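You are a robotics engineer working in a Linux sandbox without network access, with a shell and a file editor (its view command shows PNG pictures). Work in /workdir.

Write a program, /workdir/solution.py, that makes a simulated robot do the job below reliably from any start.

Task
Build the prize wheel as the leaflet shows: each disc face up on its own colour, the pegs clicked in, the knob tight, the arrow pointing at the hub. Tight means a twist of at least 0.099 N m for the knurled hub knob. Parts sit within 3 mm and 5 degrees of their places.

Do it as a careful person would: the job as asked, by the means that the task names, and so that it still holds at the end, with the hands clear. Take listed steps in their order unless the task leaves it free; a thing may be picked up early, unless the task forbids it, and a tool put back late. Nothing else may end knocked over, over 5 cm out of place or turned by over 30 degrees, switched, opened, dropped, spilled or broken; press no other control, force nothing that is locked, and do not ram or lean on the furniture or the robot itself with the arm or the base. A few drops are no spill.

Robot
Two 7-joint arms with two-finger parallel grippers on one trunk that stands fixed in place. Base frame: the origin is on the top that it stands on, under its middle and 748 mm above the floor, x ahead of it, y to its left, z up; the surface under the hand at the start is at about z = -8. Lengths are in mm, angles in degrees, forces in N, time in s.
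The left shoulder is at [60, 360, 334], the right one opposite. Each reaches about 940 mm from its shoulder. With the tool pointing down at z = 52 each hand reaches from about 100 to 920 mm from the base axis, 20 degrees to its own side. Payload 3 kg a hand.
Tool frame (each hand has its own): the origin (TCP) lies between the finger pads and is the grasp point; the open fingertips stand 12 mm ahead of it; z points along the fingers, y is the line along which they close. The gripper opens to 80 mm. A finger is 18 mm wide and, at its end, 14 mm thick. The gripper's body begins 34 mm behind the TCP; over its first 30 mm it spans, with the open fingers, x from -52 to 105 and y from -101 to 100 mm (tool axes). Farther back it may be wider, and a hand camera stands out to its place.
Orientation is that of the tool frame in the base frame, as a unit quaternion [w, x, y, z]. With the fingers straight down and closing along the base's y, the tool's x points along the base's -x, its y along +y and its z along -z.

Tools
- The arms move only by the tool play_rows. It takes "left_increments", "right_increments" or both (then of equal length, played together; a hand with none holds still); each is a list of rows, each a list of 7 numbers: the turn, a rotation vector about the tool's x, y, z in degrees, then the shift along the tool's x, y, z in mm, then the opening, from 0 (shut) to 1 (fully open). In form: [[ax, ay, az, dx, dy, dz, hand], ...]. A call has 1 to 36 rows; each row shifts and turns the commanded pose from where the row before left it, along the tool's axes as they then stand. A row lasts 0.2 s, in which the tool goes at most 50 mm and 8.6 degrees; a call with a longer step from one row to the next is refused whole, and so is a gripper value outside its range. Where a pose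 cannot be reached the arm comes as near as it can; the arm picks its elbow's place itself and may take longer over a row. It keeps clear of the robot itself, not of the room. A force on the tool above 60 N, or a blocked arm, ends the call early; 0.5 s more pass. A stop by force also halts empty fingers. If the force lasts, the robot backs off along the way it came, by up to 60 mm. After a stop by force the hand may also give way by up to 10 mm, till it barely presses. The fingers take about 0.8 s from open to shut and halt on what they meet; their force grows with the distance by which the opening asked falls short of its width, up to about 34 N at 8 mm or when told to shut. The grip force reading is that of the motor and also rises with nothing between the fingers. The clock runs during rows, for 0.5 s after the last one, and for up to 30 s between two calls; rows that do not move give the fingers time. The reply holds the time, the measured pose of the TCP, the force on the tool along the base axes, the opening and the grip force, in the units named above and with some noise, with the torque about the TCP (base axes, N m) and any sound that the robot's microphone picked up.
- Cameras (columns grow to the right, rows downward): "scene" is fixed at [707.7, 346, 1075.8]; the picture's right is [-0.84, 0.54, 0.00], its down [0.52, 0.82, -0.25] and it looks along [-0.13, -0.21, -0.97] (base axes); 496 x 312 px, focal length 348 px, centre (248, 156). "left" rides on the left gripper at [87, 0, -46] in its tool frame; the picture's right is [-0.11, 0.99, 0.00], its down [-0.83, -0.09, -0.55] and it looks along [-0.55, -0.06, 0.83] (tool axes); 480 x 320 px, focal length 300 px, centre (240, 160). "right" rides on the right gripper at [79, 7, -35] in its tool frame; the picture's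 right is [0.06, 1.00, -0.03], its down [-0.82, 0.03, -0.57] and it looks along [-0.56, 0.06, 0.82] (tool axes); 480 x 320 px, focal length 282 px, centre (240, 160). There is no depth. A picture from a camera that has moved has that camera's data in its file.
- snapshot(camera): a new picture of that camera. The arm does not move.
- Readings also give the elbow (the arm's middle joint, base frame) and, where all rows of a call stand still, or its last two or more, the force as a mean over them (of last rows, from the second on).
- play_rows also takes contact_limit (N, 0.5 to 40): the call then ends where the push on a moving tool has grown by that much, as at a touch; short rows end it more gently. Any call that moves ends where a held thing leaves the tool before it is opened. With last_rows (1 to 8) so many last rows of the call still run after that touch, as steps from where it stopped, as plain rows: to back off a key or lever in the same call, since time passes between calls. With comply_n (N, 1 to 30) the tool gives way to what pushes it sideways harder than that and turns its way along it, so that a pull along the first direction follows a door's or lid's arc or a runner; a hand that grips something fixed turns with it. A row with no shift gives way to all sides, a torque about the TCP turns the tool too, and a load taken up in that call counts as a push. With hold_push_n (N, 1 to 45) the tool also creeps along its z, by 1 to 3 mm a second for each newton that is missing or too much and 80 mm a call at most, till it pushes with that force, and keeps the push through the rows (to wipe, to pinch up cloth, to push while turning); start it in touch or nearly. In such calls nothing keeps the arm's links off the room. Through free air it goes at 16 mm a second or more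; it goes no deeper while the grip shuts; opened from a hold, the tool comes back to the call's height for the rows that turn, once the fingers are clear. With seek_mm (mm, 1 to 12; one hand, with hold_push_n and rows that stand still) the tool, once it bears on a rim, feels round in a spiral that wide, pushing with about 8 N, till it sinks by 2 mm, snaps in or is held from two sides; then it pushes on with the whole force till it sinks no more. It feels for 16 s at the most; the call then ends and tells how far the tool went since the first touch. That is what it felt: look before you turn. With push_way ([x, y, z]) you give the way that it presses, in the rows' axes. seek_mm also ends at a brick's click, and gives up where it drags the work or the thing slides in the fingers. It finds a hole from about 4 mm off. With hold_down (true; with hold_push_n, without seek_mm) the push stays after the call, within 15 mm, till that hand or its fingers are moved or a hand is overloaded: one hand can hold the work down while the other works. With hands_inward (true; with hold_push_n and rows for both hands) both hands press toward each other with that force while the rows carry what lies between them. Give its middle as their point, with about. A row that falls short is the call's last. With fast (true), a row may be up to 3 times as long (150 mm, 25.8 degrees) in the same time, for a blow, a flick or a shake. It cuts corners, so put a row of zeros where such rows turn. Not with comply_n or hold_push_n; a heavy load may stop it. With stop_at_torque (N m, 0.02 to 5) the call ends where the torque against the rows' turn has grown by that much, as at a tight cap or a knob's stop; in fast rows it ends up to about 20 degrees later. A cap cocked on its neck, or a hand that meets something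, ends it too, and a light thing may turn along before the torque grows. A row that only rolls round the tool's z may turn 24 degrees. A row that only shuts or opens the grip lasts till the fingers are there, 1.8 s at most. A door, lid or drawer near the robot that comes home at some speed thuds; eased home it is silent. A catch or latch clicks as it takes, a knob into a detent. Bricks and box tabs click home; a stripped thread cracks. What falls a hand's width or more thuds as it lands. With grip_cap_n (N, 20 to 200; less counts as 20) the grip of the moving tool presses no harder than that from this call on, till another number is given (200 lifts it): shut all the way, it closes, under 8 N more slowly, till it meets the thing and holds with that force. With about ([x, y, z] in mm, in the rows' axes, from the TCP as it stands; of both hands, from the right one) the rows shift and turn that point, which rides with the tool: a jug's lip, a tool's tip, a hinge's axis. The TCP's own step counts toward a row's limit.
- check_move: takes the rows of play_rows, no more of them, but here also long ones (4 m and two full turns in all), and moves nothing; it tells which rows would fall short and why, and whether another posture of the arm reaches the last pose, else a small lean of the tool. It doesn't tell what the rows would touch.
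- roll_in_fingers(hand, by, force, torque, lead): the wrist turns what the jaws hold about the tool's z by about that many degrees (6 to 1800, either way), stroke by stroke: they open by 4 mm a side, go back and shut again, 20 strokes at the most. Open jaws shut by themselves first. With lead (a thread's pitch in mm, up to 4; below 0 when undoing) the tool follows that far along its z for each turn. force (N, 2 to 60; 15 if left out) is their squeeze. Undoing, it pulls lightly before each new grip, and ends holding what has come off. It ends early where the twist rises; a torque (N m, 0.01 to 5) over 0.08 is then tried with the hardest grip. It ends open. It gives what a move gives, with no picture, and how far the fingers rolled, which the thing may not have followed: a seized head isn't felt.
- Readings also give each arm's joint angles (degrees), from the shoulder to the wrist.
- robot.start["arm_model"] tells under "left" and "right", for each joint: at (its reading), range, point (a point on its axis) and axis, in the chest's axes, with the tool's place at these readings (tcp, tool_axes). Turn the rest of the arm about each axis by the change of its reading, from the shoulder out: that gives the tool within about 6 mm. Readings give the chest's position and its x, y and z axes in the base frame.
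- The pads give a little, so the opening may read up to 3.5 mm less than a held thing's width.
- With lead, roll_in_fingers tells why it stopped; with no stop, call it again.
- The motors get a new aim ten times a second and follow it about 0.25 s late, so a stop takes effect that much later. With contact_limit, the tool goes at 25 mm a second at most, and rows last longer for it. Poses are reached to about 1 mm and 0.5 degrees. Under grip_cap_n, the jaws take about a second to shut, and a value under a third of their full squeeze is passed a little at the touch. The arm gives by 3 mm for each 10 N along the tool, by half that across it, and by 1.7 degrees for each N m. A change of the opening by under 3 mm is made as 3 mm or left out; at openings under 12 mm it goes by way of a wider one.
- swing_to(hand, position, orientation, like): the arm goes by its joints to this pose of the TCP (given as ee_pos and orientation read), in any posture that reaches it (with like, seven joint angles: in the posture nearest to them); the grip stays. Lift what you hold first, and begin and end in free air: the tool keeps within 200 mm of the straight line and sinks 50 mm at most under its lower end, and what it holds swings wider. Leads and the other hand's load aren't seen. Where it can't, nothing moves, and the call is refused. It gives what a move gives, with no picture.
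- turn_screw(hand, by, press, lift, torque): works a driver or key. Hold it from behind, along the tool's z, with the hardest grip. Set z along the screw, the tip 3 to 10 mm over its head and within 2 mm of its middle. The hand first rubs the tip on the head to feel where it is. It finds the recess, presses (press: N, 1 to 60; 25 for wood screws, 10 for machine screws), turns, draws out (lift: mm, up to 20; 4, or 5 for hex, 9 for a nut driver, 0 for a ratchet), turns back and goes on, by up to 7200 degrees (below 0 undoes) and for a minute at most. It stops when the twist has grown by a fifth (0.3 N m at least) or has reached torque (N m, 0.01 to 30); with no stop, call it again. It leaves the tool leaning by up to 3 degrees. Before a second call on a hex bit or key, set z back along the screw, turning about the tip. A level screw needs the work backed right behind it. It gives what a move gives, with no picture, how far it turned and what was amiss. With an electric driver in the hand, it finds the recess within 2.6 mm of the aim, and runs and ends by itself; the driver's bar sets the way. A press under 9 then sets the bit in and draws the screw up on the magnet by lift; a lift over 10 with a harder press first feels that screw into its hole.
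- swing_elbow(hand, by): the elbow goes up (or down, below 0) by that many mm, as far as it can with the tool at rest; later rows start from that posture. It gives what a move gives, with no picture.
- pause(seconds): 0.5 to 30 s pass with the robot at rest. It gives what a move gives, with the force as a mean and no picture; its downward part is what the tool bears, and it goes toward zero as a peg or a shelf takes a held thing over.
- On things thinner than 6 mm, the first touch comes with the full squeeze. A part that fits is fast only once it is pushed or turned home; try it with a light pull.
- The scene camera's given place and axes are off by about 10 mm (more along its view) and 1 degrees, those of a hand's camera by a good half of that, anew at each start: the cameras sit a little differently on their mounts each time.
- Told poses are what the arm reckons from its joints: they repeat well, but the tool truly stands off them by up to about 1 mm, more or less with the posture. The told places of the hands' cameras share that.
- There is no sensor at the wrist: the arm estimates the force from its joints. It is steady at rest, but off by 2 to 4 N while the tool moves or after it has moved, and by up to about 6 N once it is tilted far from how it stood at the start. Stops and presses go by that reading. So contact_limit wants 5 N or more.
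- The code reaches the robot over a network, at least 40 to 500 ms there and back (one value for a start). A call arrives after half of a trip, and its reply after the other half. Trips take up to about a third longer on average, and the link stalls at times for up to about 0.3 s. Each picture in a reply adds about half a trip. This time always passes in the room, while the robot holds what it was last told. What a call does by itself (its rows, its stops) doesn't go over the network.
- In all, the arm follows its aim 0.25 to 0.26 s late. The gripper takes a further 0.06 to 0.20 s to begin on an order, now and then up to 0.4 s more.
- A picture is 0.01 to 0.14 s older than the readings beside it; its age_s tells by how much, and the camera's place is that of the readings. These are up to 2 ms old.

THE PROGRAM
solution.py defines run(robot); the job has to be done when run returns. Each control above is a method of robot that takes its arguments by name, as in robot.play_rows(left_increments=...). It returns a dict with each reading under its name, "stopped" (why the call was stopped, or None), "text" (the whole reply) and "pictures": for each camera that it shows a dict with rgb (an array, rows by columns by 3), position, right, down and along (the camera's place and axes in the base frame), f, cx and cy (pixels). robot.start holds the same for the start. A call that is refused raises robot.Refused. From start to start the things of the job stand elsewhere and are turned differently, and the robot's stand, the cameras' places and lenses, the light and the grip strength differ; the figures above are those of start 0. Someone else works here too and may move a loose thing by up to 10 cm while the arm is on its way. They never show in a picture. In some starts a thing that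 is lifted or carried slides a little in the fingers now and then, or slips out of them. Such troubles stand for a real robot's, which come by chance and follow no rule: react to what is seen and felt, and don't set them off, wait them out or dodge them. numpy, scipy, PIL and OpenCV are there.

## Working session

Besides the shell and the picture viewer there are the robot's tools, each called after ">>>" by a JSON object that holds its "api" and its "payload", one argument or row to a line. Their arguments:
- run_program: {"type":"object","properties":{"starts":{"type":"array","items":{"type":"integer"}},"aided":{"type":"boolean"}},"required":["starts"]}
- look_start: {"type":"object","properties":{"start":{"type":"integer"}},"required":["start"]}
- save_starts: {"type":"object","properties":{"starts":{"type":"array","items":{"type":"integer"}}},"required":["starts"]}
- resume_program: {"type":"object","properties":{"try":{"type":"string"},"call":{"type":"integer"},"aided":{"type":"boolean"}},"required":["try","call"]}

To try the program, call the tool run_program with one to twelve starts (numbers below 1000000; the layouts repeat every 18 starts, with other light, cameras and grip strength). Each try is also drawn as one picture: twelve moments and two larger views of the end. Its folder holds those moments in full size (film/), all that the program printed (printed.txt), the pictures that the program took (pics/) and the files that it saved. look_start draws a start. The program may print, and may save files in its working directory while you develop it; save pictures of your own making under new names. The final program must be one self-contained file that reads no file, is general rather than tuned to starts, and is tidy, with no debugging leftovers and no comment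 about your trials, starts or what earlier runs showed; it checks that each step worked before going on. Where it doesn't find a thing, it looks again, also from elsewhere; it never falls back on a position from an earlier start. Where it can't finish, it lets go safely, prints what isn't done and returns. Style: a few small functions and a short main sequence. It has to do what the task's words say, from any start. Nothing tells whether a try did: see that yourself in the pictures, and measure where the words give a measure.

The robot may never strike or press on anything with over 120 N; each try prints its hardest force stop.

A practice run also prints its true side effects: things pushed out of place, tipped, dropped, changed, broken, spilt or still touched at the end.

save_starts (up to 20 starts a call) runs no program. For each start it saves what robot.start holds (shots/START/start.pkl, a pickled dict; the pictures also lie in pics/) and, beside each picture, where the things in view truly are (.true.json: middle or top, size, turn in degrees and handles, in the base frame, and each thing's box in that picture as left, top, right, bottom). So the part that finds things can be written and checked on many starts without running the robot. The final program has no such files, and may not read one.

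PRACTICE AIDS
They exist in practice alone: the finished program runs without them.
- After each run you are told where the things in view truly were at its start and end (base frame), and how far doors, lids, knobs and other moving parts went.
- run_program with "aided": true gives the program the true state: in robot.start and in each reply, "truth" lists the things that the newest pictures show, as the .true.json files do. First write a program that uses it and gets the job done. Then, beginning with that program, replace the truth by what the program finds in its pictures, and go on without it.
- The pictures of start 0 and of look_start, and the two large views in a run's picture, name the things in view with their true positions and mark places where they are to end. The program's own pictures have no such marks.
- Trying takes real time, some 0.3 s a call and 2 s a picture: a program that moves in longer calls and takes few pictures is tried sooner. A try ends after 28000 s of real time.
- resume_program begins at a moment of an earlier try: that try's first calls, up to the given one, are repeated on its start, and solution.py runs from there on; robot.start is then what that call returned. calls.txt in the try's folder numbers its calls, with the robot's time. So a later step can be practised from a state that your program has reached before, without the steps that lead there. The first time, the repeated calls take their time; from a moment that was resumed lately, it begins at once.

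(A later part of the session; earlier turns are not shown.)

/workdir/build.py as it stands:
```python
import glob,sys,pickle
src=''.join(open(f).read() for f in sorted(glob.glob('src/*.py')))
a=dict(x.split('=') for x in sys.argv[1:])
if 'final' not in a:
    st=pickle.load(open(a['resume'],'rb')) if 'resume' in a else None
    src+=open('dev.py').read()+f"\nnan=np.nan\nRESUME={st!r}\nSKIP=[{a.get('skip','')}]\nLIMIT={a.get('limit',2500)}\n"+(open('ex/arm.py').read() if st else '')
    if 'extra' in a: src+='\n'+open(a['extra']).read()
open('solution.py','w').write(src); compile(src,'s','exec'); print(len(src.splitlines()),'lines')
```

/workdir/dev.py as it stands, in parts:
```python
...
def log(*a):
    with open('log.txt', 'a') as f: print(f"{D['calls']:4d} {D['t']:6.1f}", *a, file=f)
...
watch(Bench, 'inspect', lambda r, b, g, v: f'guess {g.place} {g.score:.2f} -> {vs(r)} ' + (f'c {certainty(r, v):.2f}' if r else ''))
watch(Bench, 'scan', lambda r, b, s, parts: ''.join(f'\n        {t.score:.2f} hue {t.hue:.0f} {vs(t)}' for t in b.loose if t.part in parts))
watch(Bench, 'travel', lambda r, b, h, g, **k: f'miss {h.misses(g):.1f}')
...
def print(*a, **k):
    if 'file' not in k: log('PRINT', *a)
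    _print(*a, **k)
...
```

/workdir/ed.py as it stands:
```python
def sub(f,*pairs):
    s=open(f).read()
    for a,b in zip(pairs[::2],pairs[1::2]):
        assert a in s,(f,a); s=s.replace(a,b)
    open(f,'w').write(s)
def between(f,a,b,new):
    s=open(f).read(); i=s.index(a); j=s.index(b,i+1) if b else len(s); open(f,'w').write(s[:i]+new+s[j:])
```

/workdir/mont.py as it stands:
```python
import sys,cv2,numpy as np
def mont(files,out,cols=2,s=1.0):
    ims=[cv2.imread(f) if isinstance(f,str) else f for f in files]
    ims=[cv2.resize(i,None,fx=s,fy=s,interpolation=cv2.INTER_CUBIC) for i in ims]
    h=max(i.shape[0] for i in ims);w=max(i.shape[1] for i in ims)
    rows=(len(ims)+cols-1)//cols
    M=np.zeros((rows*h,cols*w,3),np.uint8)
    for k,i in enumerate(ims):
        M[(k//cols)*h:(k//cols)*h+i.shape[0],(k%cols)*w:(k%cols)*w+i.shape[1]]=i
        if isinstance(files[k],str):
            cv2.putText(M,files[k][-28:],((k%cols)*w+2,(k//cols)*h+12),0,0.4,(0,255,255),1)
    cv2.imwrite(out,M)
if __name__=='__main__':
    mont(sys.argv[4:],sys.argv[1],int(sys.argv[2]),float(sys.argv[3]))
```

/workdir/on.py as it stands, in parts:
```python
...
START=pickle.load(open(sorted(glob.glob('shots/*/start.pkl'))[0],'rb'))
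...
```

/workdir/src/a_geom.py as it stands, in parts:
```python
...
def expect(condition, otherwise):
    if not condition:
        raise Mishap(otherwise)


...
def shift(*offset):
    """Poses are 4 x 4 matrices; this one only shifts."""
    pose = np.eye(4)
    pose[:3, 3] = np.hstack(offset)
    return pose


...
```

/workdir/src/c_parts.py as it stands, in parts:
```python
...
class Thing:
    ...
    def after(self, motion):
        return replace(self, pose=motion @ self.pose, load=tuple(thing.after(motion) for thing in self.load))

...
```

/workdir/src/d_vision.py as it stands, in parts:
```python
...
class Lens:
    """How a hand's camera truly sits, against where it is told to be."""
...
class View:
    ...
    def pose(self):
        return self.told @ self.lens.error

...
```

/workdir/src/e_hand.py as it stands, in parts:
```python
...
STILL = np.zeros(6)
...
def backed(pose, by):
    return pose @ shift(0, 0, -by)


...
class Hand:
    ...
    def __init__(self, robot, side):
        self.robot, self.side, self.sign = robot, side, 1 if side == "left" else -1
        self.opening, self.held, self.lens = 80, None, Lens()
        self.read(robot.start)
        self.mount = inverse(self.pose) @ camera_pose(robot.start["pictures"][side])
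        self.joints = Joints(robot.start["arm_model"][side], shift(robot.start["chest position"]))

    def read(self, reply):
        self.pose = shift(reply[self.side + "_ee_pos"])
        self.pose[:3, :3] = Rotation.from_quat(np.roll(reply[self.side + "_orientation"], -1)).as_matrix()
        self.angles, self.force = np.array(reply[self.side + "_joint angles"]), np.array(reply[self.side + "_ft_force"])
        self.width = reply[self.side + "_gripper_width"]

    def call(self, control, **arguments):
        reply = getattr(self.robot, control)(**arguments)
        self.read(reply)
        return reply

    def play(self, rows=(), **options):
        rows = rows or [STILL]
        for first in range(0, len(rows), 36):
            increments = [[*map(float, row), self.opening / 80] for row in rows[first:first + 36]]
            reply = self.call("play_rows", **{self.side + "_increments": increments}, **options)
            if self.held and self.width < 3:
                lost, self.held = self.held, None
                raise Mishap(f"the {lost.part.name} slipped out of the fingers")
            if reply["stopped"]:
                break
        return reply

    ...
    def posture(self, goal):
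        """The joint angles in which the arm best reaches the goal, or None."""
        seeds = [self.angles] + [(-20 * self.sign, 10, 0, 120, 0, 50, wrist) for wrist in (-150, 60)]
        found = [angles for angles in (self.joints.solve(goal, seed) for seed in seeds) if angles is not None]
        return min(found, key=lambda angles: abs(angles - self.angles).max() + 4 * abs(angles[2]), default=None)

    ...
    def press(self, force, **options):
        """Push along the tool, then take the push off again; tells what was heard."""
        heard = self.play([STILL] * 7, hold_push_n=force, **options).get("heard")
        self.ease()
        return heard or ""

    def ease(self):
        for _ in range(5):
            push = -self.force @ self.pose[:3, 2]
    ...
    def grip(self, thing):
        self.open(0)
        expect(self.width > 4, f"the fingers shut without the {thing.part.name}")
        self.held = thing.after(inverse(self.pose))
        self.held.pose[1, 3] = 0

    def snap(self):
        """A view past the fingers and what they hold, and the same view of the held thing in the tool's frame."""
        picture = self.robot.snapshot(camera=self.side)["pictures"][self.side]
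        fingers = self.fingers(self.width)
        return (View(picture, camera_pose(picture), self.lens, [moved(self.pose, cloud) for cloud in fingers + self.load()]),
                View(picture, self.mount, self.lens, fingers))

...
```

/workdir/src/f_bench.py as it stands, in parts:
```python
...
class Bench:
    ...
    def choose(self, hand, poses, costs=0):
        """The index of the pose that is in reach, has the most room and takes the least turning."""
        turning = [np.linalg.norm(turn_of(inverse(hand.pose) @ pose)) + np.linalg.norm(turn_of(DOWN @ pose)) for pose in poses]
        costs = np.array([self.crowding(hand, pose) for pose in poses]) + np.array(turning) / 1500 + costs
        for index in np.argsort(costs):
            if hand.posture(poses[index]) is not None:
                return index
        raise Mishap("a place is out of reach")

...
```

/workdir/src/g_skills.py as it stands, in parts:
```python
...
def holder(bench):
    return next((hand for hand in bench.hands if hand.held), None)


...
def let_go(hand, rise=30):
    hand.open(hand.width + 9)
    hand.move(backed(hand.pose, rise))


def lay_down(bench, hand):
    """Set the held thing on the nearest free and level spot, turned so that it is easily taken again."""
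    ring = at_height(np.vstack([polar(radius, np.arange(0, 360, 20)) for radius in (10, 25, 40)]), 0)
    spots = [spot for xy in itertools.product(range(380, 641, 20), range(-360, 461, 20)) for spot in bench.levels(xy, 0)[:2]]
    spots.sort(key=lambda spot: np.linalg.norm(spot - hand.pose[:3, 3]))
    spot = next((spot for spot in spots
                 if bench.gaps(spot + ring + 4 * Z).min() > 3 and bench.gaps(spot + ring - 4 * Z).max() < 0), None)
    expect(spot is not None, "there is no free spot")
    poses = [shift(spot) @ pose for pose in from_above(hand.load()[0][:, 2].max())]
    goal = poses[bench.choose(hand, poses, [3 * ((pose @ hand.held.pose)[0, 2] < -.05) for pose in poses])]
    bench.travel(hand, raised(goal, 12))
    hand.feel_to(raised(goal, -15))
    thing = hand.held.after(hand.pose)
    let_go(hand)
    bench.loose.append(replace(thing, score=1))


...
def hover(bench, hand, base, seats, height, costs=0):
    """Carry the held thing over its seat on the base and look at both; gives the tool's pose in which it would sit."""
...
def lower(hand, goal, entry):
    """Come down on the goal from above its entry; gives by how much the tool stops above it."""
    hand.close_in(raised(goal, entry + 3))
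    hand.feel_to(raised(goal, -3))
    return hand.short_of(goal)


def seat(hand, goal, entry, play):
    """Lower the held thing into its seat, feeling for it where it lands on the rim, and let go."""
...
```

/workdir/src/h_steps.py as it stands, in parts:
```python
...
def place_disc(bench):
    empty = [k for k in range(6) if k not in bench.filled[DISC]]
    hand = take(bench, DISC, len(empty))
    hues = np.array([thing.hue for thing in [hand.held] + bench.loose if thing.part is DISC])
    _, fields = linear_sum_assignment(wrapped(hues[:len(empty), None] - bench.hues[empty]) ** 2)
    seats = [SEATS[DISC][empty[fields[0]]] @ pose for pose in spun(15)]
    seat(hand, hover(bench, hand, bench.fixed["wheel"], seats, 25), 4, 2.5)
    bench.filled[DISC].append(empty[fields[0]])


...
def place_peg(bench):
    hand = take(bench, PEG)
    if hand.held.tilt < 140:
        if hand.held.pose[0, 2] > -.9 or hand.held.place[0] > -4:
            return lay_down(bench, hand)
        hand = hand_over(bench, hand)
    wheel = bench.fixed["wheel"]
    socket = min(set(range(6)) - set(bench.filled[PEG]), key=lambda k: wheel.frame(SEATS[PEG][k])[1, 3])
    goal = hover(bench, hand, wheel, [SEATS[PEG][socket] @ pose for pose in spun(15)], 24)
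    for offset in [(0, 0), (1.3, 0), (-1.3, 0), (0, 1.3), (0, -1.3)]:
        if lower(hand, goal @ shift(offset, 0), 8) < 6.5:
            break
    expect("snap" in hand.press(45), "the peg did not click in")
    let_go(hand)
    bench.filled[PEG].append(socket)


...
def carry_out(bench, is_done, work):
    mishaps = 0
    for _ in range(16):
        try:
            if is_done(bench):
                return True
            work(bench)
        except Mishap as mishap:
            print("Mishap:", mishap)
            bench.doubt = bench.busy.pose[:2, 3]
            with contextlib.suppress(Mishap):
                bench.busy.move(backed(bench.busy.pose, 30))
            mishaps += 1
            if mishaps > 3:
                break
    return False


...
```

```bash
cd /workdir && sed -i 's/lambda r, b, s, parts:/lambda r, b, s, parts, *a:/' dev.py && grep -n "PRINT" runs/016_*/log.txt | cut -c1-160; echo; grep -v "PIC\|travel.fly\|TRAVEL\|close_in" runs/016_start18/log.txt | sed -n '/discs_are_in/,$p' | cut -c1-220 | head -70
```

```text
runs/016_start18/log.txt:265: 141  417.5 PRINT Mishap: the disc did not go home
runs/016_start18/log.txt:288: 155  455.6 PRINT Mishap: the disc did not go home
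runs/016_start18/log.txt:331: 180  510.7 PRINT  return _carry(b, done, work)
runs/016_start18/log.txt:348: 180  510.7 PRINT end 510.7 calls 180 pics 56
runs/016_start19/log.txt:71:  35   69.5 PRINT Mishap: stopped in row 16 (right hand): the held thing left the tool; the commanded pose is now the measured one
runs/016_start19/log.txt:90:  46   82.3 PRINT ut
runs/016_start19/log.txt:108:  46   82.3 PRINT end 82.3 calls 46 pics 19
runs/016_start24/log.txt:112:  59  122.4 PRINT Mishap: the wheel slipped out of the fingers
runs/016_start24/log.txt:162:  90  175.3 PRINT arry_out
runs/016_start24/log.txt:180:  90  175.3 PRINT end 175.3 calls 90 pics 29
runs/016_start25/log.txt:317: 173  497.0 PRINT Mishap: a place is out of reach
runs/016_start25/log.txt:337: 184  515.8 PRINT  return _carry(b, done, work)
runs/016_start25/log.txt:354: 184  515.8 PRINT end 515.8 calls 184 pics 60

 117  333.2 ===== discs_are_in
 121  366.5 VIEW_WHEEL wheel [509.9  13.7  32.3] tilt 0 ERR [-0.1 -1.3  0.5] true tilt 0 six-co yaw 51.2 sup 0.65
 121  366.5 TAKE_STOCK {'knob': [0], 'disc': [], 'peg': []}
 125  374.0 INSPECT guess [425.9 437.5   4.6] 0.62 -> disc [426.1 436.7   4.6] tilt 0 ERR [ 0.1 -1.3  0.3] true tilt 0 blue p c 0.49
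 125  374.0 BEST_GRIP [426.1 436.7  22.5] x [-0.7 -0.7 -0. ] open 58 crowd 0.2
 131  382.1    l pick.feel_to 5 [425.8, 436.7, 22.7] F [1.7, 0.4, 0.1] w 58.0 q [-18  46   8  -1] 
 132  383.9    l grip.open 1 [425.8, 436.8, 22.7] F [1.9, 0.4, 0.2] w 43.0 q [-18  46   8  -1] 
 133  385.3    l pick.move 4 [426.2, 436.5, 46.7] F [1.3, 0.8, -0.7] w 43.0 q [-26  38  11   6] 
 135  389.0 HOVER goal [487.1  75.6  50.3] x [-0.2 -1.  -0. ] crowd 0.5 held [ 0.9 -0.6 18.1] disc [486.8  74.1  57.7] tilt 0 ERR [-0.2 -1.9  2.4] true tilt 3 blue p
 139  394.0    l lower.feel_to 5 [488.1, 75.4, 53.6] F [0.0, 2.1, 0.8] w 42.6 q [-25  28  25  96] {'stopped': 'TOUCH'}
 139  394.0 LOWER 3.3 off [ 1.  -0.2]
 140  411.2    l seat.press 7 [489.4, 72.9, 52.9] F [0.1, 0.4, 5.6] w 42.6 q [-24  27  24  95] {'the left': '[2.2, -2.4, -0.5]'}
 141  417.5    l seat.press 7 [493.3, 74.4, 53.5] F [-0.4, 1.8, 1.4] w 42.6 q [-24  26  26  95] {'stopped': 'it sank and bears again, or is held from two sides; the commanded pose', 'the left': '[3.5, 1.2, 0.7]'}
 141  417.5 PRINT Mishap: the disc did not go home
 142  418.5    l move 2 [493.2, 74.0, 83.1] F [1.0, 2.1, -0.9] w 42.6 q [-27  23  29  98] 
 142  418.5 ===== discs_are_in
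 146  425.2 VIEW_WHEEL wheel [510.4  11.7  32.3] tilt 0 ERR [-0.6 -1.3  0.5] true tilt 0 six-co yaw 46.6 sup 0.66
 146  425.2 TAKE_STOCK {'knob': [0], 'disc': [], 'peg': []}
 148  428.2 HOVER goal [492.7  75.4  50.3] x [-0.2 -1.  -0. ] crowd 0.5 held [ 1.2 -0.5 18.1] disc [491.2  73.4  57.1] tilt 0 ERR [ 0.2 -1.5  2.8] true tilt 4 blue p
 152  432.9    l lower.feel_to 4 [493.4, 75.2, 53.8] F [-0.7, 0.6, 0.6] w 42.6 q [-21  23  24  94] {'stopped': 'TOUCH'}
 152  432.9 LOWER 3.5 off [ 0.7 -0.2]
 153  450.1    l seat.press 7 [495.6, 76.2, 52.7] F [-1.2, -1.1, 7.5] w 42.6 q [-20  23  24  92] {'the left': '[2.5, 1.1, -0.1]'}
 154  450.9    l ease.move 1 [495.0, 76.3, 52.9] F [1.7, -2.6, 3.4] w 42.6 q [-20  23  24  93] 
 155  455.6    l seat.press 7 [496.2, 74.6, 53.4] F [0.3, 0.2, 0.4] w 42.6 q [-20  22  24  95] {'stopped': 'it sank and bears again, or is held from two sides; the commanded pose', 'the left': '[1.1, -1.7, 0.3]'}
 155  455.6 PRINT Mishap: the disc did not go home
 156  456.6    l move 2 [496.4, 74.7, 82.3] F [-0.2, 1.3, -1.1] w 42.6 q [-23  19  28  97] 
 156  456.6 ===== discs_are_in
 160  463.1 VIEW_WHEEL wheel [510.1  10.5  32.3] tilt 0 ERR [ 0.1 -0.5  0.5] true tilt 0 six-co yaw 42.8 sup 0.66
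 160  463.1 TAKE_STOCK {'knob': [0], 'disc': [], 'peg': []}
 162  466.3 HOVER goal [496.5  75.4  50.3] x [-0.3 -1.  -0. ] crowd 0.5 held [ 1.1 -0.6 18.1] disc [494.8  74.8  57.3] tilt 0 ERR [-0.2 -1.2  3. ] true tilt 4 blue p
 166  471.5    l lower.feel_to 5 [497.1, 75.0, 53.8] F [0.6, 0.4, 1.2] w 42.6 q [-18  20  24  92] {'stopped': 'TOUCH'}
 166  471.5 LOWER 3.5 off [ 0.6 -0.4]
 167  488.7    l seat.press 7 [497.5, 75.7, 52.7] F [0.1, -1.5, 5.9] w 42.6 q [-17  20  24  90] {'the left': '[0.9, 0.5, -0.4]'}
 168  491.3    l let_go.open 1 [497.7, 75.5, 53.2] F [-0.2, -0.1, -1.3] w 51.6 q [-17  20  24  91] 
 169  492.3    l let_go.move 2 [496.0, 76.8, 83.8] F [-0.6, 1.3, -1.0] w 51.6 q [-20  17  28  94] 
 169  492.3 ===== discs_are_in
 173  498.8 VIEW_WHEEL wheel [509.8  10.6  32.3] tilt 0 ERR [-0.2 -1.4  0.5] true tilt 0 six-co yaw 41.6 sup 0.67
 173  498.8 TAKE_STOCK {'knob': [0], 'disc': [1], 'peg': []}
 180  510.7 PRINT  return _carry(b, done, work)
  File "solution.py", line 1239, in carry_out
    work(bench)
    ~~~~^^^^^^^
  File "solution.py", line 1174, in place_disc
    hand = take(bench, DISC, len(empty))
  File "solution.py", line 935, in take
    return holder(bench) or pick(bench, *bench.find(part, count))
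                                         ~~~~~~~~~~^^^^^^^^^^^^^
  File "solution.py", line 864, in find
    self.scan([np.clip(here, (400, -400), (660, 500)) + offset for offset in polar(45, np.array([0, 120, 240]))], [part], True)
    ~~~~~~~~~^^^^^^^^^^^^^^^^^^^^^^^^^^^^^^^^^^^^^^^^^^^^^^^^^^^^^^^^^^^^^^^^^^^^^^^^^^^^^^^^^^^^^^^^^^^^^^^^^^^^^^^^^^^^^^^^^^
  File "solution.py", line 1312, in wrapper
    r = old(*a, **k); log(name.upper(), show(r, *a, **k)); return r
                                        ~~~~^^^^^^^^^^^^
TypeError: <lambda>() takes 4 positional arguments but 5 were given

 180  510.7 PRINT end 510.7 calls 180 pics 56
```

```bash
cd /workdir && grep -v "PIC\|TRAVEL\|close_in" runs/016_start25/log.txt | sed -n '/discs_are_in/,$p' | cut -c1-200 | awk '$1>=140 && $1<=176'; echo; grep -v "PIC\|TRAVEL\|close_in" runs/016_start24/log.txt | cut -c1-200 | awk '$1>=50 && $1<=82'; echo;  grep -v "PIC\|TRAVEL\|close_in" runs/016_start19/log.txt | cut -c1-200 | awk '$1>=30 && $1<=40'
```

```text
 140  441.8    l let_go.open 1 [467.6, 89.8, 56.4] F [-0.4, -1.3, -0.9] w 50.5 q [ -9   9  21 110] 
 141  442.9    l let_go.move 2 [467.4, 90.3, 91.5] F [0.7, -0.9, -1.7] w 50.5 q [-11   7  25 111] 
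 141  442.9 ===== discs_are_in
 142  446.6    l travel.fly 14 [479.5, 63.7, 214.0] F [0.1, -1.2, -0.6] w 50.5 q [  4  -4  60 -15] 
 144  450.3    l travel.fly 12 [444.1, 15.7, 213.7] F [-0.8, -0.2, -0.3] w 50.5 q [ 4 18 39 92] 
 145  450.3 VIEW_WHEEL wheel [475.6  28.5  37.7] tilt 0 ERR [-0.4  1.5  0.5] true tilt 0 six-co yaw 97.4 sup 0.63
 145  450.3 TAKE_STOCK {'knob': [0], 'disc': [0], 'peg': []}
 146  454.8    l travel.fly 14 [516.4, 340.0, 118.1] F [-1.1, -1.6, -0.4] w 50.5 q [ -9   8  26 -54] 
 148  458.7    l travel.fly 13 [483.2, 302.7, 118.9] F [1.0, -2.3, -1.0] w 50.5 q [-18   2  21  68] 
 149  458.7 INSPECT guess [512.5 309.6  11.1] 0.59 -> disc [512.1 309.7  11.1] tilt 0 ERR [-0.9  1.7  0.5] true tilt 0 purple c 0.50
 149  458.7 BEST_GRIP [512.1 309.7  28.3] x [-0.5 -0.9 -0. ] open 57 crowd 0.2
 150  461.4    l travel.fly 5 [512.2, 309.7, 74.9] F [-0.2, -0.8, -0.1] w 56.4 q [-19  16  20  56] 
 155  467.0    l pick.feel_to 5 [512.3, 309.0, 28.7] F [0.4, -0.3, 0.8] w 56.4 q [-13  22  14  50] 
 156  468.9    l grip.open 1 [512.1, 308.8, 28.7] F [0.7, -0.5, -0.2] w 41.2 q [-13  21  14  51] 
 157  470.4    l pick.move 4 [511.7, 309.0, 52.3] F [-0.6, -1.1, -1.2] w 41.2 q [-16  18  17  53] 
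 158  473.7    l travel.fly 12 [533.0, 4.6, 81.1] F [-0.5, -0.9, 0.1] w 41.2 q [-2  2 32 28] 
 159  473.7 HOVER goal [532.1   4.2  55.2] x [-1.   0.1 -0. ] crowd 0.8 held [-1.3  0.4 17.6] disc [534.3   4.8  63.5] tilt 0 ERR [ 1.4  0.8 -0.1] true tilt 0 purple
 163  479.6    l lower.feel_to 5 [532.4, 4.0, 54.9] F [0.4, -0.7, 2.2] w 41.2 q [-2  2 29 28] {'stopped': 'TOUCH'}
 163  479.6 LOWER -0.3 off [ 0.3 -0.2]
 164  480.8    l let_go.open 1 [532.2, 4.1, 54.6] F [-0.2, -1.1, -0.8] w 50.2 q [-2  2 29 29] 
 165  481.9    l let_go.move 2 [531.6, 4.3, 89.5] F [-0.3, -1.1, -1.4] w 50.2 q [-2  1 33 29] 
 165  481.9 ===== discs_are_in
 166  484.4    l travel.fly 8 [479.9, 62.8, 214.1] F [1.4, -0.8, -0.5] w 50.2 q [  4  -5  60 -15] 
 168  488.0    l travel.fly 12 [444.3, 14.6, 213.2] F [-0.4, -1.0, -0.2] w 50.2 q [ 3 19 40 92] 
 169  488.0 VIEW_WHEEL wheel [474.8  28.8  37.7] tilt 0 ERR [-0.2  1.8  0.5] true tilt 0 six-co yaw 96.9 sup 0.63
 169  488.0 TAKE_STOCK {'knob': [0], 'disc': [0, 4], 'peg': []}
 170  493.5    l travel.fly 18 [386.8, 333.3, 107.2] F [-0.9, -0.1, -0.3] w 50.2 q [-22  -3  20 -83] 
 172  497.0    l travel.fly 11 [354.9, 283.9, 107.0] F [-0.1, -1.7, -0.4] w 50.2 q [ -39  -31   18 -202] 
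 173  497.0 INSPECT guess [364.6 312.8  -0.8] 0.58 -> disc [364.6 312.4  -0.8] tilt 0 ERR [-0.4  0.4 -0.5] true tilt 0 red pr c 0.45
 173  497.0 BEST_GRIP [364.6 312.4  16.3] x [ 1.  0. -0.] open 57 crowd 0.2
 173  497.0 PRINT Mishap: a place is out of reach
 174  498.9    l move 2 [354.8, 283.4, 136.2] F [0.1, -1.0, -0.7] w 57.1 q [ -43  -37   28 -198] 
 174  498.9 ===== discs_are_in
 175  503.2    l travel.fly 17 [478.8, 62.8, 213.6] F [0.4, -1.9, -0.8] w 57.1 q [-11  -2  60 -17] 

  50  106.8    r travel.fly 11 [496.4, -230.2, 195.0] F [-0.6, -0.2, -2.5] w 57.6 q [ -2  -5  52 -36] 
  51  106.8 VIEW_WHEEL wheel [ 514.9 -205.1   15.5] tilt 0 ERR [-0.1 -0.1 -1. ] true tilt 0 six-co yaw 13.9 sup 0.62
  51  106.8 BEST_GRIP [ 514.9 -205.1   34.4] x [-0.2  1.  -0. ] open 46 crowd 9.0
  52  112.0    r travel.fly 14 [515.4, -205.1, 92.2] F [-1.6, -0.1, -1.4] w 45.7 q [-13   9  24  88] 
  57  119.1    r pick.feel_to 10 [515.0, -204.9, 34.0] F [-1.6, -0.5, -1.7] w 45.7 q [-9 13 16 86] 
  58  120.8    r grip.open 1 [514.9, -205.0, 33.9] F [-1.0, -0.2, -1.7] w 32.0 q [-9 13 16 86] 
  59  122.4    r pick.move 4 [514.9, -205.0, 57.7] F [-0.9, -1.0, -2.0] w 0.0 q [-11  11  19  87] {'stopped': 'the held thing left the tool; the commanded pose is now the measured o'}
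  59  122.4 PRINT Mishap: the wheel slipped out of the fingers
  60  123.6    r move 2 [514.8, -205.3, 87.5] F [-0.7, -0.1, -1.4] w 0.0 q [-13   9  23  89] 
  60  123.6 ===== wheel_is_on
  61  126.1    r travel.fly 8 [501.3, -175.7, 195.5] F [-1.8, -1.3, -1.3] w 0.0 q [-9 19 37 68] 
  63  129.6    r travel.fly 11 [496.5, -231.5, 195.4] F [-2.3, 0.1, -2.3] w 0.0 q [ -8  -5  52 -36] 
  64  129.6 VIEW_WHEEL wheel [ 515.3 -205.1   15.5] tilt 0 ERR [ 0.3 -0.1 -1. ] true tilt 0 six-co yaw 14.1 sup 0.62
  64  129.6 BEST_GRIP [ 515.3 -205.1   34.4] x [-0.2  1.  -0. ] open 46 crowd 9.0
  65  134.8    r travel.fly 14 [515.2, -205.1, 91.9] F [-2.2, -0.3, -0.3] w 46.4 q [-16  11  24  87] 
  70  141.6    r pick.feel_to 9 [514.9, -205.5, 34.0] F [-0.9, -2.1, -0.9] w 46.4 q [-12  17  17  83] 
  71  143.0    r grip.open 1 [514.9, -205.6, 34.1] F [-2.8, -2.5, 1.3] w 32.0 q [-12  17  17  83] 
  72  144.6    r pick.move 4 [514.6, -205.5, 58.1] F [0.4, -0.7, -2.5] w 32.0 q [-14  15  20  85] 
  73  148.1    r travel.fly 13 [444.4, 130.6, 117.8] F [-2.0, 0.6, -3.2] w 32.0 q [ 3 -2 40 58] 
  74  148.1 HOVER goal [444.7 131.2  52.2] x [-1.   0.1  0. ] crowd 0.4 held [ 0.3  0.  18.6] wheel [444.1 130.7  99.2] tilt 0 ERR [ 0.1 -0.4 -1.3] true tilt 0 six-co
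  78  157.1    r lower.feel_to 20 [445.2, 131.5, 52.0] F [-2.5, -0.1, -2.3] w 32.0 q [ 2 -3 34 59] {'stopped': 'TOUCH'}
  78  157.1 LOWER -0.2 off [0.5 0.3]
  79  158.8    r let_go.open 1 [445.2, 131.4, 52.0] F [-2.6, -0.2, -1.3] w 41.0 q [ 2 -3 34 59] 
  80  160.0    r let_go.move 2 [445.3, 131.1, 86.9] F [-1.1, -0.7, -2.8] w 41.0 q [ 2 -2 37 59] 
  80  160.0 ===== wheel_is_on
  81  162.6    r travel.fly 9 [430.2, 159.7, 213.8] F [-2.0, -1.2, -1.6] w 41.0 q [ -2  14  41 106] 

  32   62.8    r pick.feel_to 5 [636.2, -235.5, 22.0] F [-2.2, -1.7, -0.6] w 67.9 q [  12  -16   28 -145] 
  33   64.4    r grip.open 1 [636.2, -235.5, 21.9] F [-2.2, -1.7, -0.4] w 53.0 q [  12  -16   28 -145] 
  34   65.8    r pick.move 4 [636.1, -235.4, 45.6] F [-1.8, -1.3, -0.9] w 53.0 q [  13  -15   30 -145] 
  35   69.5    r travel.fly 17 [483.4, 28.9, 107.4] F [-0.4, -0.9, -0.8] w 18.9 q [-6  4 34 30] {'stopped': 'the held thing left the tool; the commanded pose is now the measured o'}
  35   69.5 PRINT Mishap: stopped in row 16 (right hand): the held thing left the tool; the commanded pose is now the measured one
  36   70.4    r move 2 [483.3, 28.9, 137.9] F [-1.5, 0.3, -1.0] w 0.0 q [-7  3 37 31] 
  36   70.4 ===== bearing_is_on
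  37   72.9    r travel.fly 9 [468.8, 51.2, 167.5] F [-0.7, -0.9, -1.4] w 0.0 q [-19  -1  46 104] 
  39   76.0    r travel.fly 12 [467.4, 6.4, 167.8] F [-0.2, -0.1, 0.1] w 0.0 q [  0   1  27 -13] 
  40   76.0 VIEW_FIXTURE spindle [484.1  28.5  12.3] tilt 0 ERR [0.1 0.5 0.8] true tilt 0 prize [([240.0, 240.0, 75.0], [-6.0, 68.0])]
```

```bash
cd /workdir
cat > /tmp/e1.py <<'E'
from ed import *
sub('src/e_hand.py',
 'if self.held and self.width < 3:','if self.held and (self.width < 3 or "left the tool" in (reply["stopped"] or "")):',
 '''        self.read(reply)
        return reply
''','''        self.read(reply)
        self.heard += reply.get("heard") or ""
        return reply
''',
 'self.opening, self.held, self.lens = 80, None, Lens()','self.opening, self.held, self.heard, self.lens = 80, None, "", Lens()',
 '''then take the push off again; tells what was heard."""
        heard = self.play([STILL] * 7, hold_push_n=force, **options).get("heard")
        self.ease()
        return heard or ""

    def ease(self):
''','''then take the push off again."""
        self.play([STILL] * 7, hold_push_n=force, **options)
''',
 '''        self.held.pose[1, 3] = 0
''','''        self.held.pose[1, 3] = 0
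        self.snap()
''')
sub('src/f_bench.py','if hand.posture(poses[index]) is not None:','if all(hand.posture(backed(poses[index], by)) is not None for by in (0, 70)):')
sub('src/g_skills.py','''    thing = hand.held.after(hand.pose)
    let_go(hand)
    bench.loose.append(replace(thing, score=1))
''','''    leave(bench, hand)
''','''def lay_down(bench, hand):''','''def leave(bench, hand):
    """Let go of the held thing where it is, to take it anew."""
    bench.loose.append(replace(hand.held.after(hand.pose), score=1))
    let_go(hand)


def lay_down(bench, hand):''')
sub('src/h_steps.py','''    seat(hand, hover(bench, hand, bench.fixed["wheel"], seats, 25), 4, 2.5)
''','''    if lower(hand, hover(bench, hand, bench.fixed["wheel"], seats, 25), 4) > 1.8:
        return leave(bench, hand)
    let_go(hand)
''','''    for offset in [(0, 0), (1.3, 0), (-1.3, 0), (0, 1.3), (0, -1.3)]:
        if lower(hand, goal @ shift(offset, 0), 8) < 6.5:
            break
    expect("snap" in hand.press(45), "the peg did not click in")
''','''    hand.heard = ""
    for offset in (0, 0), (1.5, 0), (-1.5, 0), (0, 1.3), (0, -1.3), (-3, 0), (3, 0):
        lower(hand, goal @ shift(offset, 0), 10)
        hand.press(45)
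        if "snap" in hand.heard:
            break
    expect("snap" in hand.heard, "the peg did not click in")
''','bench.doubt = bench.busy.pose[:2, 3]','bench.doubt = None if holder(bench) else bench.busy.pose[:2, 3]',
'for _ in range(16):','for _ in range(20):','mishaps > 3','mishaps > 5')
E
PYTHONPATH=. python3 /tmp/e1.py && python3 build.py limit=1800 && cat fake.py | head -40
```

```text
1362 lines
# dry run: kinematics only, blank pictures
import pickle,glob,os,time,sys,numpy as np
os.makedirs('/tmp/dry',exist_ok=True)
st=pickle.load(open(sorted(glob.glob('shots/*/start.pkl'))[0],'rb')); src=open('solution.py').read(); os.chdir('/tmp/dry')
exec(compile(src,'/workdir/solution.py','exec'))
class R:
    start=st; Refused=KeyError
    def __init__(s): s.h={k:Hand(s,k) for k in('left','right')}
    def play_rows(s,**k):
        side='left' if 'left_increments' in k else 'right'; h=s.h[side]
        for r in k[side+'_increments']:
            h.pose=h.pose@shift(r[3:6])@turn(r[:3]); q=h.joints.solve(h.pose,h.angles,0); h.angles=h.angles if q is None else q
        return {side+'_ee_pos':h.pose[:3,3].round(1),side+'_orientation':np.roll(Rotation.from_matrix(h.pose[:3,:3]).as_quat(),1),side+'_joint angles':h.angles,side+'_ft_force':[0,0,0],side+'_gripper_width':r[6]*80,'stopped':None,'time':time.process_time()}
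    def snapshot(s,camera):
        h=s.h[camera]; C=h.pose@h.mount
        return dict(pictures={camera:dict(st['pictures'][camera],position=C[:3,3],right=C[:3,0],down=C[:3,1],along=C[:3,2])})
if os.path.exists('log.txt'): os.remove('log.txt')
r=R(); b=Bench(Spy(r))
v=b.look(b.right,(500,-240,0),400,0); print(v.pose.round(2))
circle_wheel(b,b.right,(470,-260,25))
b.fixed['wheel']=Thing(WHEEL,shift(500,20,30)); b.hues=np.zeros(6)
b.scan(FRONT_LEFT,(PEG,))
b.left.held=Thing(PEG,shift(-6.5,0,7.8)@turn(-90*Y)); b.left.opening=11
try: hand_over(b,b.left)
except Mishap as m: print(m)
print(b.right.pose.round(2),b.left.pose.round(2))
lay_down(b,b.left)
_print(open('log.txt').read())
```

>>> {"api": "run_program", "payload": {
  "starts": [18,19,24,25],
  "aided": true
}}

```text
start 18: the program ran to its end; ended at 1100 s after 536 calls; force stops 0; side effects: none; picture: runs/017_start18/film.png
truly, at the start (base frame, mm): prize wheel stand middle [511.0, 15.0, 30.0], turned 95.0 degrees; nylon bearing middle [642.0, -191.0, 11.0], turned 160.0 degrees; six-colour prize wheel middle [468.0, -267.0, 23.0], turned -127.0 degrees; red prize disc middle [514.0, 432.0, 12.0], turned 16.0 degrees; yellow prize disc middle [407.0, 376.0, 12.0], turned 111.0 degrees; green prize disc middle [480.0, 348.0, 12.0], turned 98.0 degrees; orange prize disc middle [368.0, 284.0, 12.0], turned 136.0 degrees; blue prize disc middle [426.0, 438.0, 12.0], turned 64.0 degrees; purple prize disc middle [430.0, 264.0, 12.0], turned -127.0 degrees; pointer post middle [631.0, -354.0, 42.0], turned -149.0 degrees; arrow pointer middle [589.0, 513.0, -2.0], turned 98.0 degrees; rim peg middle [568.0, 172.0, -2.0], turned -73.0 degrees; rim peg middle [571.0, 255.0, 22.0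], turned 24.0 degrees; rim peg middle [592.0, 339.0, 22.0], turned 128.0 degrees; rim peg middle [695.0, 117.0, -2.0], turned -157.0 degrees; rim peg middle [657.0, 219.0, 10.0], turned 156.0 degrees
truly, at the end (base frame, mm): prize wheel stand middle [511.0, 15.0, 30.0], turned 95.0 degrees; six-colour prize wheel middle [511.0, 15.0, 42.0], turned -115.0 degrees; red prize disc middle [483.0, -43.0, 39.0], turned -90.0 degrees; yellow prize disc middle [547.0, -38.0, 39.0], turned 30.0 degrees; green prize disc middle [575.0, 21.0, 39.0], turned 88.0 degrees; orange prize disc middle [539.0, 74.0, 39.0], turned 64.0 degrees; blue prize disc middle [474.0, 69.0, 39.0], turned 114.0 degrees; purple prize disc middle [446.0, 10.0, 39.0], turned -122.0 degrees; pointer post middle [631.0, -354.0, 42.0], turned -149.0 degrees; arrow pointer middle [589.0, 513.0, -2.0], turned 98.0 degrees; rim peg middle [568.0, 172.0, -2.0], turned -73.0 degrees; rim peg middle [518.0, -80.0, 50.0], turned 47.0 degrees; rim peg middle [432.0, -39.0, 50.0], turned 113.0 degrees; rim peg middle [695.0, 117.0, -2.0], turned -157.0 degrees; rim peg middle [657.0, 219.0, 10.0], turned 156.0 degrees; rim peg middle [597.0, -26.0, 50.0], turned -159.0 degrees
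Mishap: the peg is no longer where it was
Mishap: the fingers met something beside the peg
Mishap: the fingers met something beside the peg
Mishap: the fingers met something beside the peg
Mishap: the fingers met something beside the peg
Mishap: the fingers met something beside the peg
Not done: the pegs, the post, the arrow
end 1100.0 calls 536 pics 167

start 19: the program ran to its end; ended at 610 s after 258 calls; force stops 0; side effects: none; picture: runs/017_start19/film.png
truly, at the start (base frame, mm): prize wheel stand middle [484.0, 28.0, 31.0], turned 85.0 degrees; nylon bearing middle [636.0, -234.0, 12.0], turned 112.0 degrees; six-colour prize wheel middle [467.0, -273.0, 24.0], turned 39.0 degrees; red prize disc middle [379.0, 351.0, 8.0], turned -119.0 degrees; yellow prize disc middle [510.0, 326.0, 13.0], turned -144.0 degrees; green prize disc middle [411.0, 271.0, 13.0], turned -175.0 degrees; orange prize disc middle [373.0, 459.0, 1.0], turned 58.0 degrees; blue prize disc middle [507.0, 442.0, 13.0], turned -6.0 degrees; purple prize disc middle [486.0, 250.0, 13.0], turned 25.0 degrees; pointer post middle [598.0, -398.0, 43.0], turned -158.0 degrees; arrow pointer middle [616.0, 503.0, 0.0], turned -155.0 degrees; rim peg middle [563.0, 177.0, 0.0], turned 12.0 degrees; rim peg middle [569.0, 262.0, 11.0], turned 135.0 degrees; rim peg middle [620.0, 385.0, 11.0], turned 94.0 degrees; rim peg middle [628.0, 163.0, 0.0], turned 6.0 degrees; rim peg middle [695.0, 243.0, 11.0], turned 114.0 degrees
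truly, at the end (base frame, mm): prize wheel stand middle [480.0, 27.0, 31.0], turned 85.0 degrees; six-colour prize wheel middle [479.0, 27.0, 43.0], turned 38.0 degrees; red prize disc middle [379.0, 351.0, 8.0], turned -119.0 degrees; yellow prize disc middle [510.0, 326.0, 13.0], turned -144.0 degrees; green prize disc middle [411.0, 271.0, 13.0], turned -175.0 degrees; orange prize disc middle [373.0, 459.0, 1.0], turned 58.0 degrees; blue prize disc middle [507.0, 442.0, 13.0], turned -6.0 degrees; purple prize disc middle [486.0, 250.0, 13.0], turned 25.0 degrees; pointer post middle [598.0, -398.0, 43.0], turned -158.0 degrees; arrow pointer middle [616.0, 503.0, 0.0], turned -155.0 degrees; rim peg middle [563.0, 177.0, 0.0], turned 12.0 degrees; rim peg middle [569.0, 262.0, 11.0], turned 135.0 degrees; rim peg middle [620.0, 385.0, 11.0], turned 94.0 degrees; rim peg middle [628.0, 163.0, 0.0], turned 6.0 degrees; rim peg middle [695.0, 243.0, 11.0], turned 114.0 degrees; rim peg middle [669.0, 333.0, 25.0], turned 83.0 degrees
Mishap: the knob slipped out of the fingers
Mishap: the disc is out of reach
Mishap: the disc is out of reach
Mishap: the disc is out of reach
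Mishap: the disc is out of reach
Mishap: the disc is out of reach
Mishap: the disc is out of reach
Not done: the discs, the pegs, the post, the arrow
end 609.9 calls 258 pics 103

start 24: the program ran to its end; ended at 712 s after 282 calls; force stops 0; side effects: none; picture: runs/017_start24/film.png
truly, at the start (base frame, mm): prize wheel stand middle [445.0, 131.0, 33.0], turned -95.0 degrees; nylon bearing middle [684.0, 29.0, 3.0], turned -61.0 degrees; six-colour prize wheel middle [515.0, -205.0, 26.0], turned -46.0 degrees; red prize disc middle [334.0, 380.0, 12.0], turned 41.0 degrees; yellow prize disc middle [385.0, 309.0, 16.0], turned 149.0 degrees; green prize disc middle [493.0, 421.0, 16.0], turned 109.0 degrees; orange prize disc middle [336.0, 485.0, 11.0], turned 175.0 degrees; blue prize disc middle [467.0, 308.0, 16.0], turned 2.0 degrees; purple prize disc middle [464.0, 484.0, 16.0], turned -84.0 degrees; pointer post middle [673.0, -270.0, 44.0], turned 100.0 degrees; arrow pointer middle [618.0, 512.0, 14.0], turned -62.0 degrees; rim peg middle [532.0, 312.0, 14.0], turned 150.0 degrees; rim peg middle [564.0, 334.0, 25.0], turned 174.0 degrees; rim peg middle [576.0, 416.0, 14.0], turned -162.0 degrees; rim peg middle [616.0, 294.0, 14.0], turned 139.0 degrees; rim peg middle [612.0, 348.0, 27.0], turned -14.0 degrees
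truly, at the end (base frame, mm): prize wheel stand middle [445.0, 131.0, 33.0], turned -96.0 degrees; six-colour prize wheel middle [445.0, 131.0, 44.0], turned 26.0 degrees; red prize disc middle [333.0, 380.0, 12.0], turned 41.0 degrees; yellow prize disc middle [385.0, 309.0, 16.0], turned 149.0 degrees; green prize disc middle [395.0, 164.0, 41.0], turned 77.0 degrees; orange prize disc middle [336.0, 485.0, 11.0], turned 175.0 degrees; blue prize disc middle [441.0, 70.0, 41.0], turned 13.0 degrees; purple prize disc middle [495.0, 97.0, 41.0], turned -178.0 degrees; pointer post middle [673.0, -270.0, 44.0], turned 100.0 degrees; arrow pointer middle [618.0, 512.0, 14.0], turned -62.0 degrees; rim peg middle [532.0, 312.0, 14.0], turned 150.0 degrees; rim peg middle [576.0, 416.0, 14.0], turned -162.0 degrees; rim peg middle [616.0, 294.0, 14.0], turned 139.0 degrees; rim peg middle [662.0, 406.0, 3.0], turned 6.0 degrees; knurled hub knob middle [445.0, 131.0, 70.0], turned 86.0 degrees; blue station plug middle [496.0, -397.0, 3.0], turned 95.0 degrees
Mishap: the disc is out of reach
Mishap: the disc is out of reach
Mishap: the disc is out of reach
Mishap: the disc is out of reach
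Mishap: the disc is out of reach
Mishap: the disc is out of reach
Not done: the discs, the pegs, the post, the arrow
end 711.8 calls 282 pics 102

start 25: the program ran to its end; ended at 582 s after 228 calls; force stops 0; side effects: pw red is still touched; picture: runs/017_start25/film.png
truly, at the start (base frame, mm): prize wheel stand middle [475.0, 27.0, 36.0], turned 83.0 degrees; nylon bearing middle [654.0, -231.0, 17.0], turned 113.0 degrees; six-colour prize wheel middle [463.0, -303.0, 29.0], turned -30.0 degrees; red prize disc middle [365.0, 312.0, 7.0], turned 111.0 degrees; yellow prize disc middle [582.0, 384.0, 18.0], turned -125.0 degrees; green prize disc middle [469.0, 194.0, 18.0], turned 130.0 degrees; orange prize disc middle [415.0, 434.0, 13.0], turned 149.0 degrees; blue prize disc middle [519.0, 248.0, 18.0], turned -90.0 degrees; purple prize disc middle [513.0, 308.0, 18.0], turned -102.0 degrees; pointer post middle [618.0, -388.0, 47.0], turned -118.0 degrees; arrow pointer middle [728.0, 372.0, 17.0], turned 129.0 degrees; rim peg middle [615.0, 161.0, 5.0], turned 96.0 degrees; rim peg middle [572.0, 226.0, 17.0], turned 153.0 degrees; rim peg middle [657.0, 279.0, 17.0], turned 129.0 degrees; rim peg middle [654.0, 166.0, 10.0], turned -172.0 degrees; rim peg middle [721.0, 257.0, 17.0], turned -161.0 degrees
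truly, at the end (base frame, mm): prize wheel stand middle [475.0, 28.0, 36.0], turned 83.0 degrees; six-colour prize wheel middle [475.0, 28.0, 47.0], turned -38.0 degrees; red prize disc middle [479.0, 530.0, 232.0], turned -52.0 degrees; yellow prize disc middle [582.0, 384.0, 18.0], turned -125.0 degrees; green prize disc middle [469.0, 194.0, 18.0], turned 130.0 degrees; orange prize disc middle [415.0, 434.0, 13.0], turned 149.0 degrees; blue prize disc middle [417.0, 4.0, 45.0], turned -97.0 degrees; purple prize disc middle [467.0, -34.0, 45.0], turned 86.0 degrees; pointer post middle [618.0, -388.0, 47.0], turned -118.0 degrees; arrow pointer middle [728.0, 372.0, 17.0], turned 129.0 degrees; rim peg middle [615.0, 161.0, 5.0], turned 96.0 degrees; rim peg middle [572.0, 226.0, 17.0], turned 153.0 degrees; rim peg middle [657.0, 279.0, 17.0], turned 129.0 degrees; rim peg middle [654.0, 166.0, 10.0], turned -172.0 degrees; rim peg middle [721.0, 257.0, 17.0], turned -161.0 degrees; rim peg middle [714.0, 310.0, 17.0], turned 103.0 degrees
Mishap: stopped in row 9 (left hand): the arm was blocked (arm near the robot's body); the commanded pose is now the measured one
Mishap: the wheel is no longer where it was
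Mishap: the wheel is not to be seen on its stand
Mishap: the wheel is not to be seen on its stand
Mishap: the wheel is not to be seen on its stand
Mishap: the wheel is not to be seen on its stand
Not done: the discs, the pegs, the post, the arrow
end 582.2 calls 228 pics 78
```

```bash
cd /workdir && cat > lg.sh <<'E'
#!/bin/bash
# lg.sh run from to [exclude]
grep -v "${4:-TRAVEL\|close_in\|PIC}" runs/$1/log.txt | awk -v a=$2 -v b=$3 '{if ($1 ~ /^[0-9]+$/) c=$1} c>=a && c<=b' | sed 's/, / /g; s/  */ /g' | cut -c1-${W:-190}
E
chmod +x lg.sh; grep -n "PRINT" runs/017_start25/log.txt | head -3 | cut -c1-120; ./lg.sh 017_start25 176 200; python3 -c "
from on import *
print(START['arm_model']['left']['range'], START['arm_model']['right']['range'])"
```

```text
328: 180  512.1 PRINT Mishap: stopped in row 9 (left hand): the arm was blocked (arm near the robot's body); the command
375: 206  561.6 PRINT Mishap: the wheel is no longer where it was
384: 211  565.6 PRINT Mishap: the wheel is not to be seen on its stand
 176 502.8 l travel.fly 17 [388.0 333.7 106.4] F [0.1 -0.7 -0.1] w 50.5 q [-10 2 20 -87] 
 178 506.3 l travel.fly 11 [355.2 283.5 106.2] F [-0.4 -0.5 -1.3] w 50.5 q [ -23 -22 16 -208] 
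 179 506.3 INSPECT guess [365. 312.6 -0.8] 0.56 -> disc [364.7 312.9 -0.8] tilt 0 ERR [-0.3 0.9 -0.4] true tilt 0 red pr c 0.47
 179 506.3 BEST_GRIP [364.7 312.9 16.4] x [ 0.7 -0.7 -0. ] open 57 crowd 25.0
 180 512.1 l travel.fly 11 [363.0 312.3 74.4] F [0.0 -0.7 -1.4] w 56.8 q [-100 -35 12 -192] {'stopped': "the arm was blocked (arm near the robot's body); the commanded pose is" 'stops so': '
 180 512.1 PRINT Mishap: stopped in row 9 (left hand): the arm was blocked (arm near the robot's body); the commanded pose is now the measured one
 181 513.3 l move 2 [363.2 312.5 104.4] F [-0.7 -0.9 -1.0] w 56.8 q [ -72 -46 23 -185] {'stops so': '1'}
 181 513.3 ===== discs_are_in
 182 517.6 l travel.fly 17 [479.8 63.7 214.0] F [0.6 -1.0 -1.3] w 56.8 q [-38 4 60 -21] {'stops so': '1'}
 184 521.3 l travel.fly 12 [443.7 15.8 214.0] F [-2.0 -1.2 -0.2] w 56.8 q [-38 22 40 89] {'stops so': '1'}
 185 521.3 VIEW_WHEEL wheel [475.5 29. 37.7] tilt 0 ERR [0.5 1. 0.5] true tilt 0 six-co yaw 22.1 sup 0.62
 185 521.3 TAKE_STOCK {'knob': [0] 'disc': [4 3] 'peg': []}
 186 525.0 l travel.fly 10 [472.3 332.8 185.7] F [-1.0 -2.2 0.4] w 56.8 q [-56 14 75 -2] {'stops so': '1'}
 188 528.0 l travel.fly 9 [405.9 372.1 184.5] F [-1.1 -1.2 0.0] w 56.8 q [-60 -2 71 6] {'stops so': '1'}
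 190 531.1 l travel.fly 9 [405.2 294.0 185.1] F [-2.5 -1.5 1.2] w 56.8 q [-54 4 70 12] {'stops so': '1'}
 191 531.1 SCAN 
 0.56 hue 21 disc [581.9 384.9 11.2] tilt 0 ERR [-0.1 0.9 0.5] true tilt 0 yellow
 0.66 hue -0 disc [364.9 312.3 -0.8] tilt 0 ERR [-0.1 0.3 -0.4] true tilt 0 red pr
 0.50 hue 110 disc [469. 195.6 11.2] tilt 0 ERR [-0. 1.6 0.5] true tilt 0 green 
 0.46 hue 7 disc [414.7 437.4 -0.8] tilt 0 ERR [-0.3 3.4 -6.4] true tilt 20 orange
 192 535.6 l travel.fly 11 [387.6 332.7 107.0] F [-0.4 -0.9 -0.1] w 56.8 q [-69 -28 22 -66] {'stops so': '1'}
 194 539.4 l travel.fly 12 [355.5 283.4 106.7] F [-0.6 -0.3 -0.8] w 56.8 q [ -73 -54 27 -186] {'stops so': '1'}
 195 539.4 INSPECT guess [364.9 312.3 -0.8] 0.66 -> disc [364.5 312.8 -1.8] tilt 2 ERR [-0.6 1.1 -1.4] true tilt 0 red pr c 0.55
 195 539.4 BEST_GRIP [364.2 313.5 15.4] x [ 0.8 -0.6 0. ] open 57 crowd 10.2
 196 550.0 l travel.fly 25 [363.1 315.1 62.6] F [0.1 -0.5 -0.7] w 56.8 q [129 59 10 108] {'stops so': '1'}
[[-164.0, 164.0], [-99.0, 99.0], [-164.0, 164.0], [6.0, 174.0], [-164.0, 164.0], [-33.0, 179.0], [-209.0, 119.0]] [[-164.0, 164.0], [-99.0, 99.0], [-164.0, 164.0], [6.0, 174.0], [-164.0, 164.0], [-33.0, 179.0], [-209.0, 119.0]]
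```

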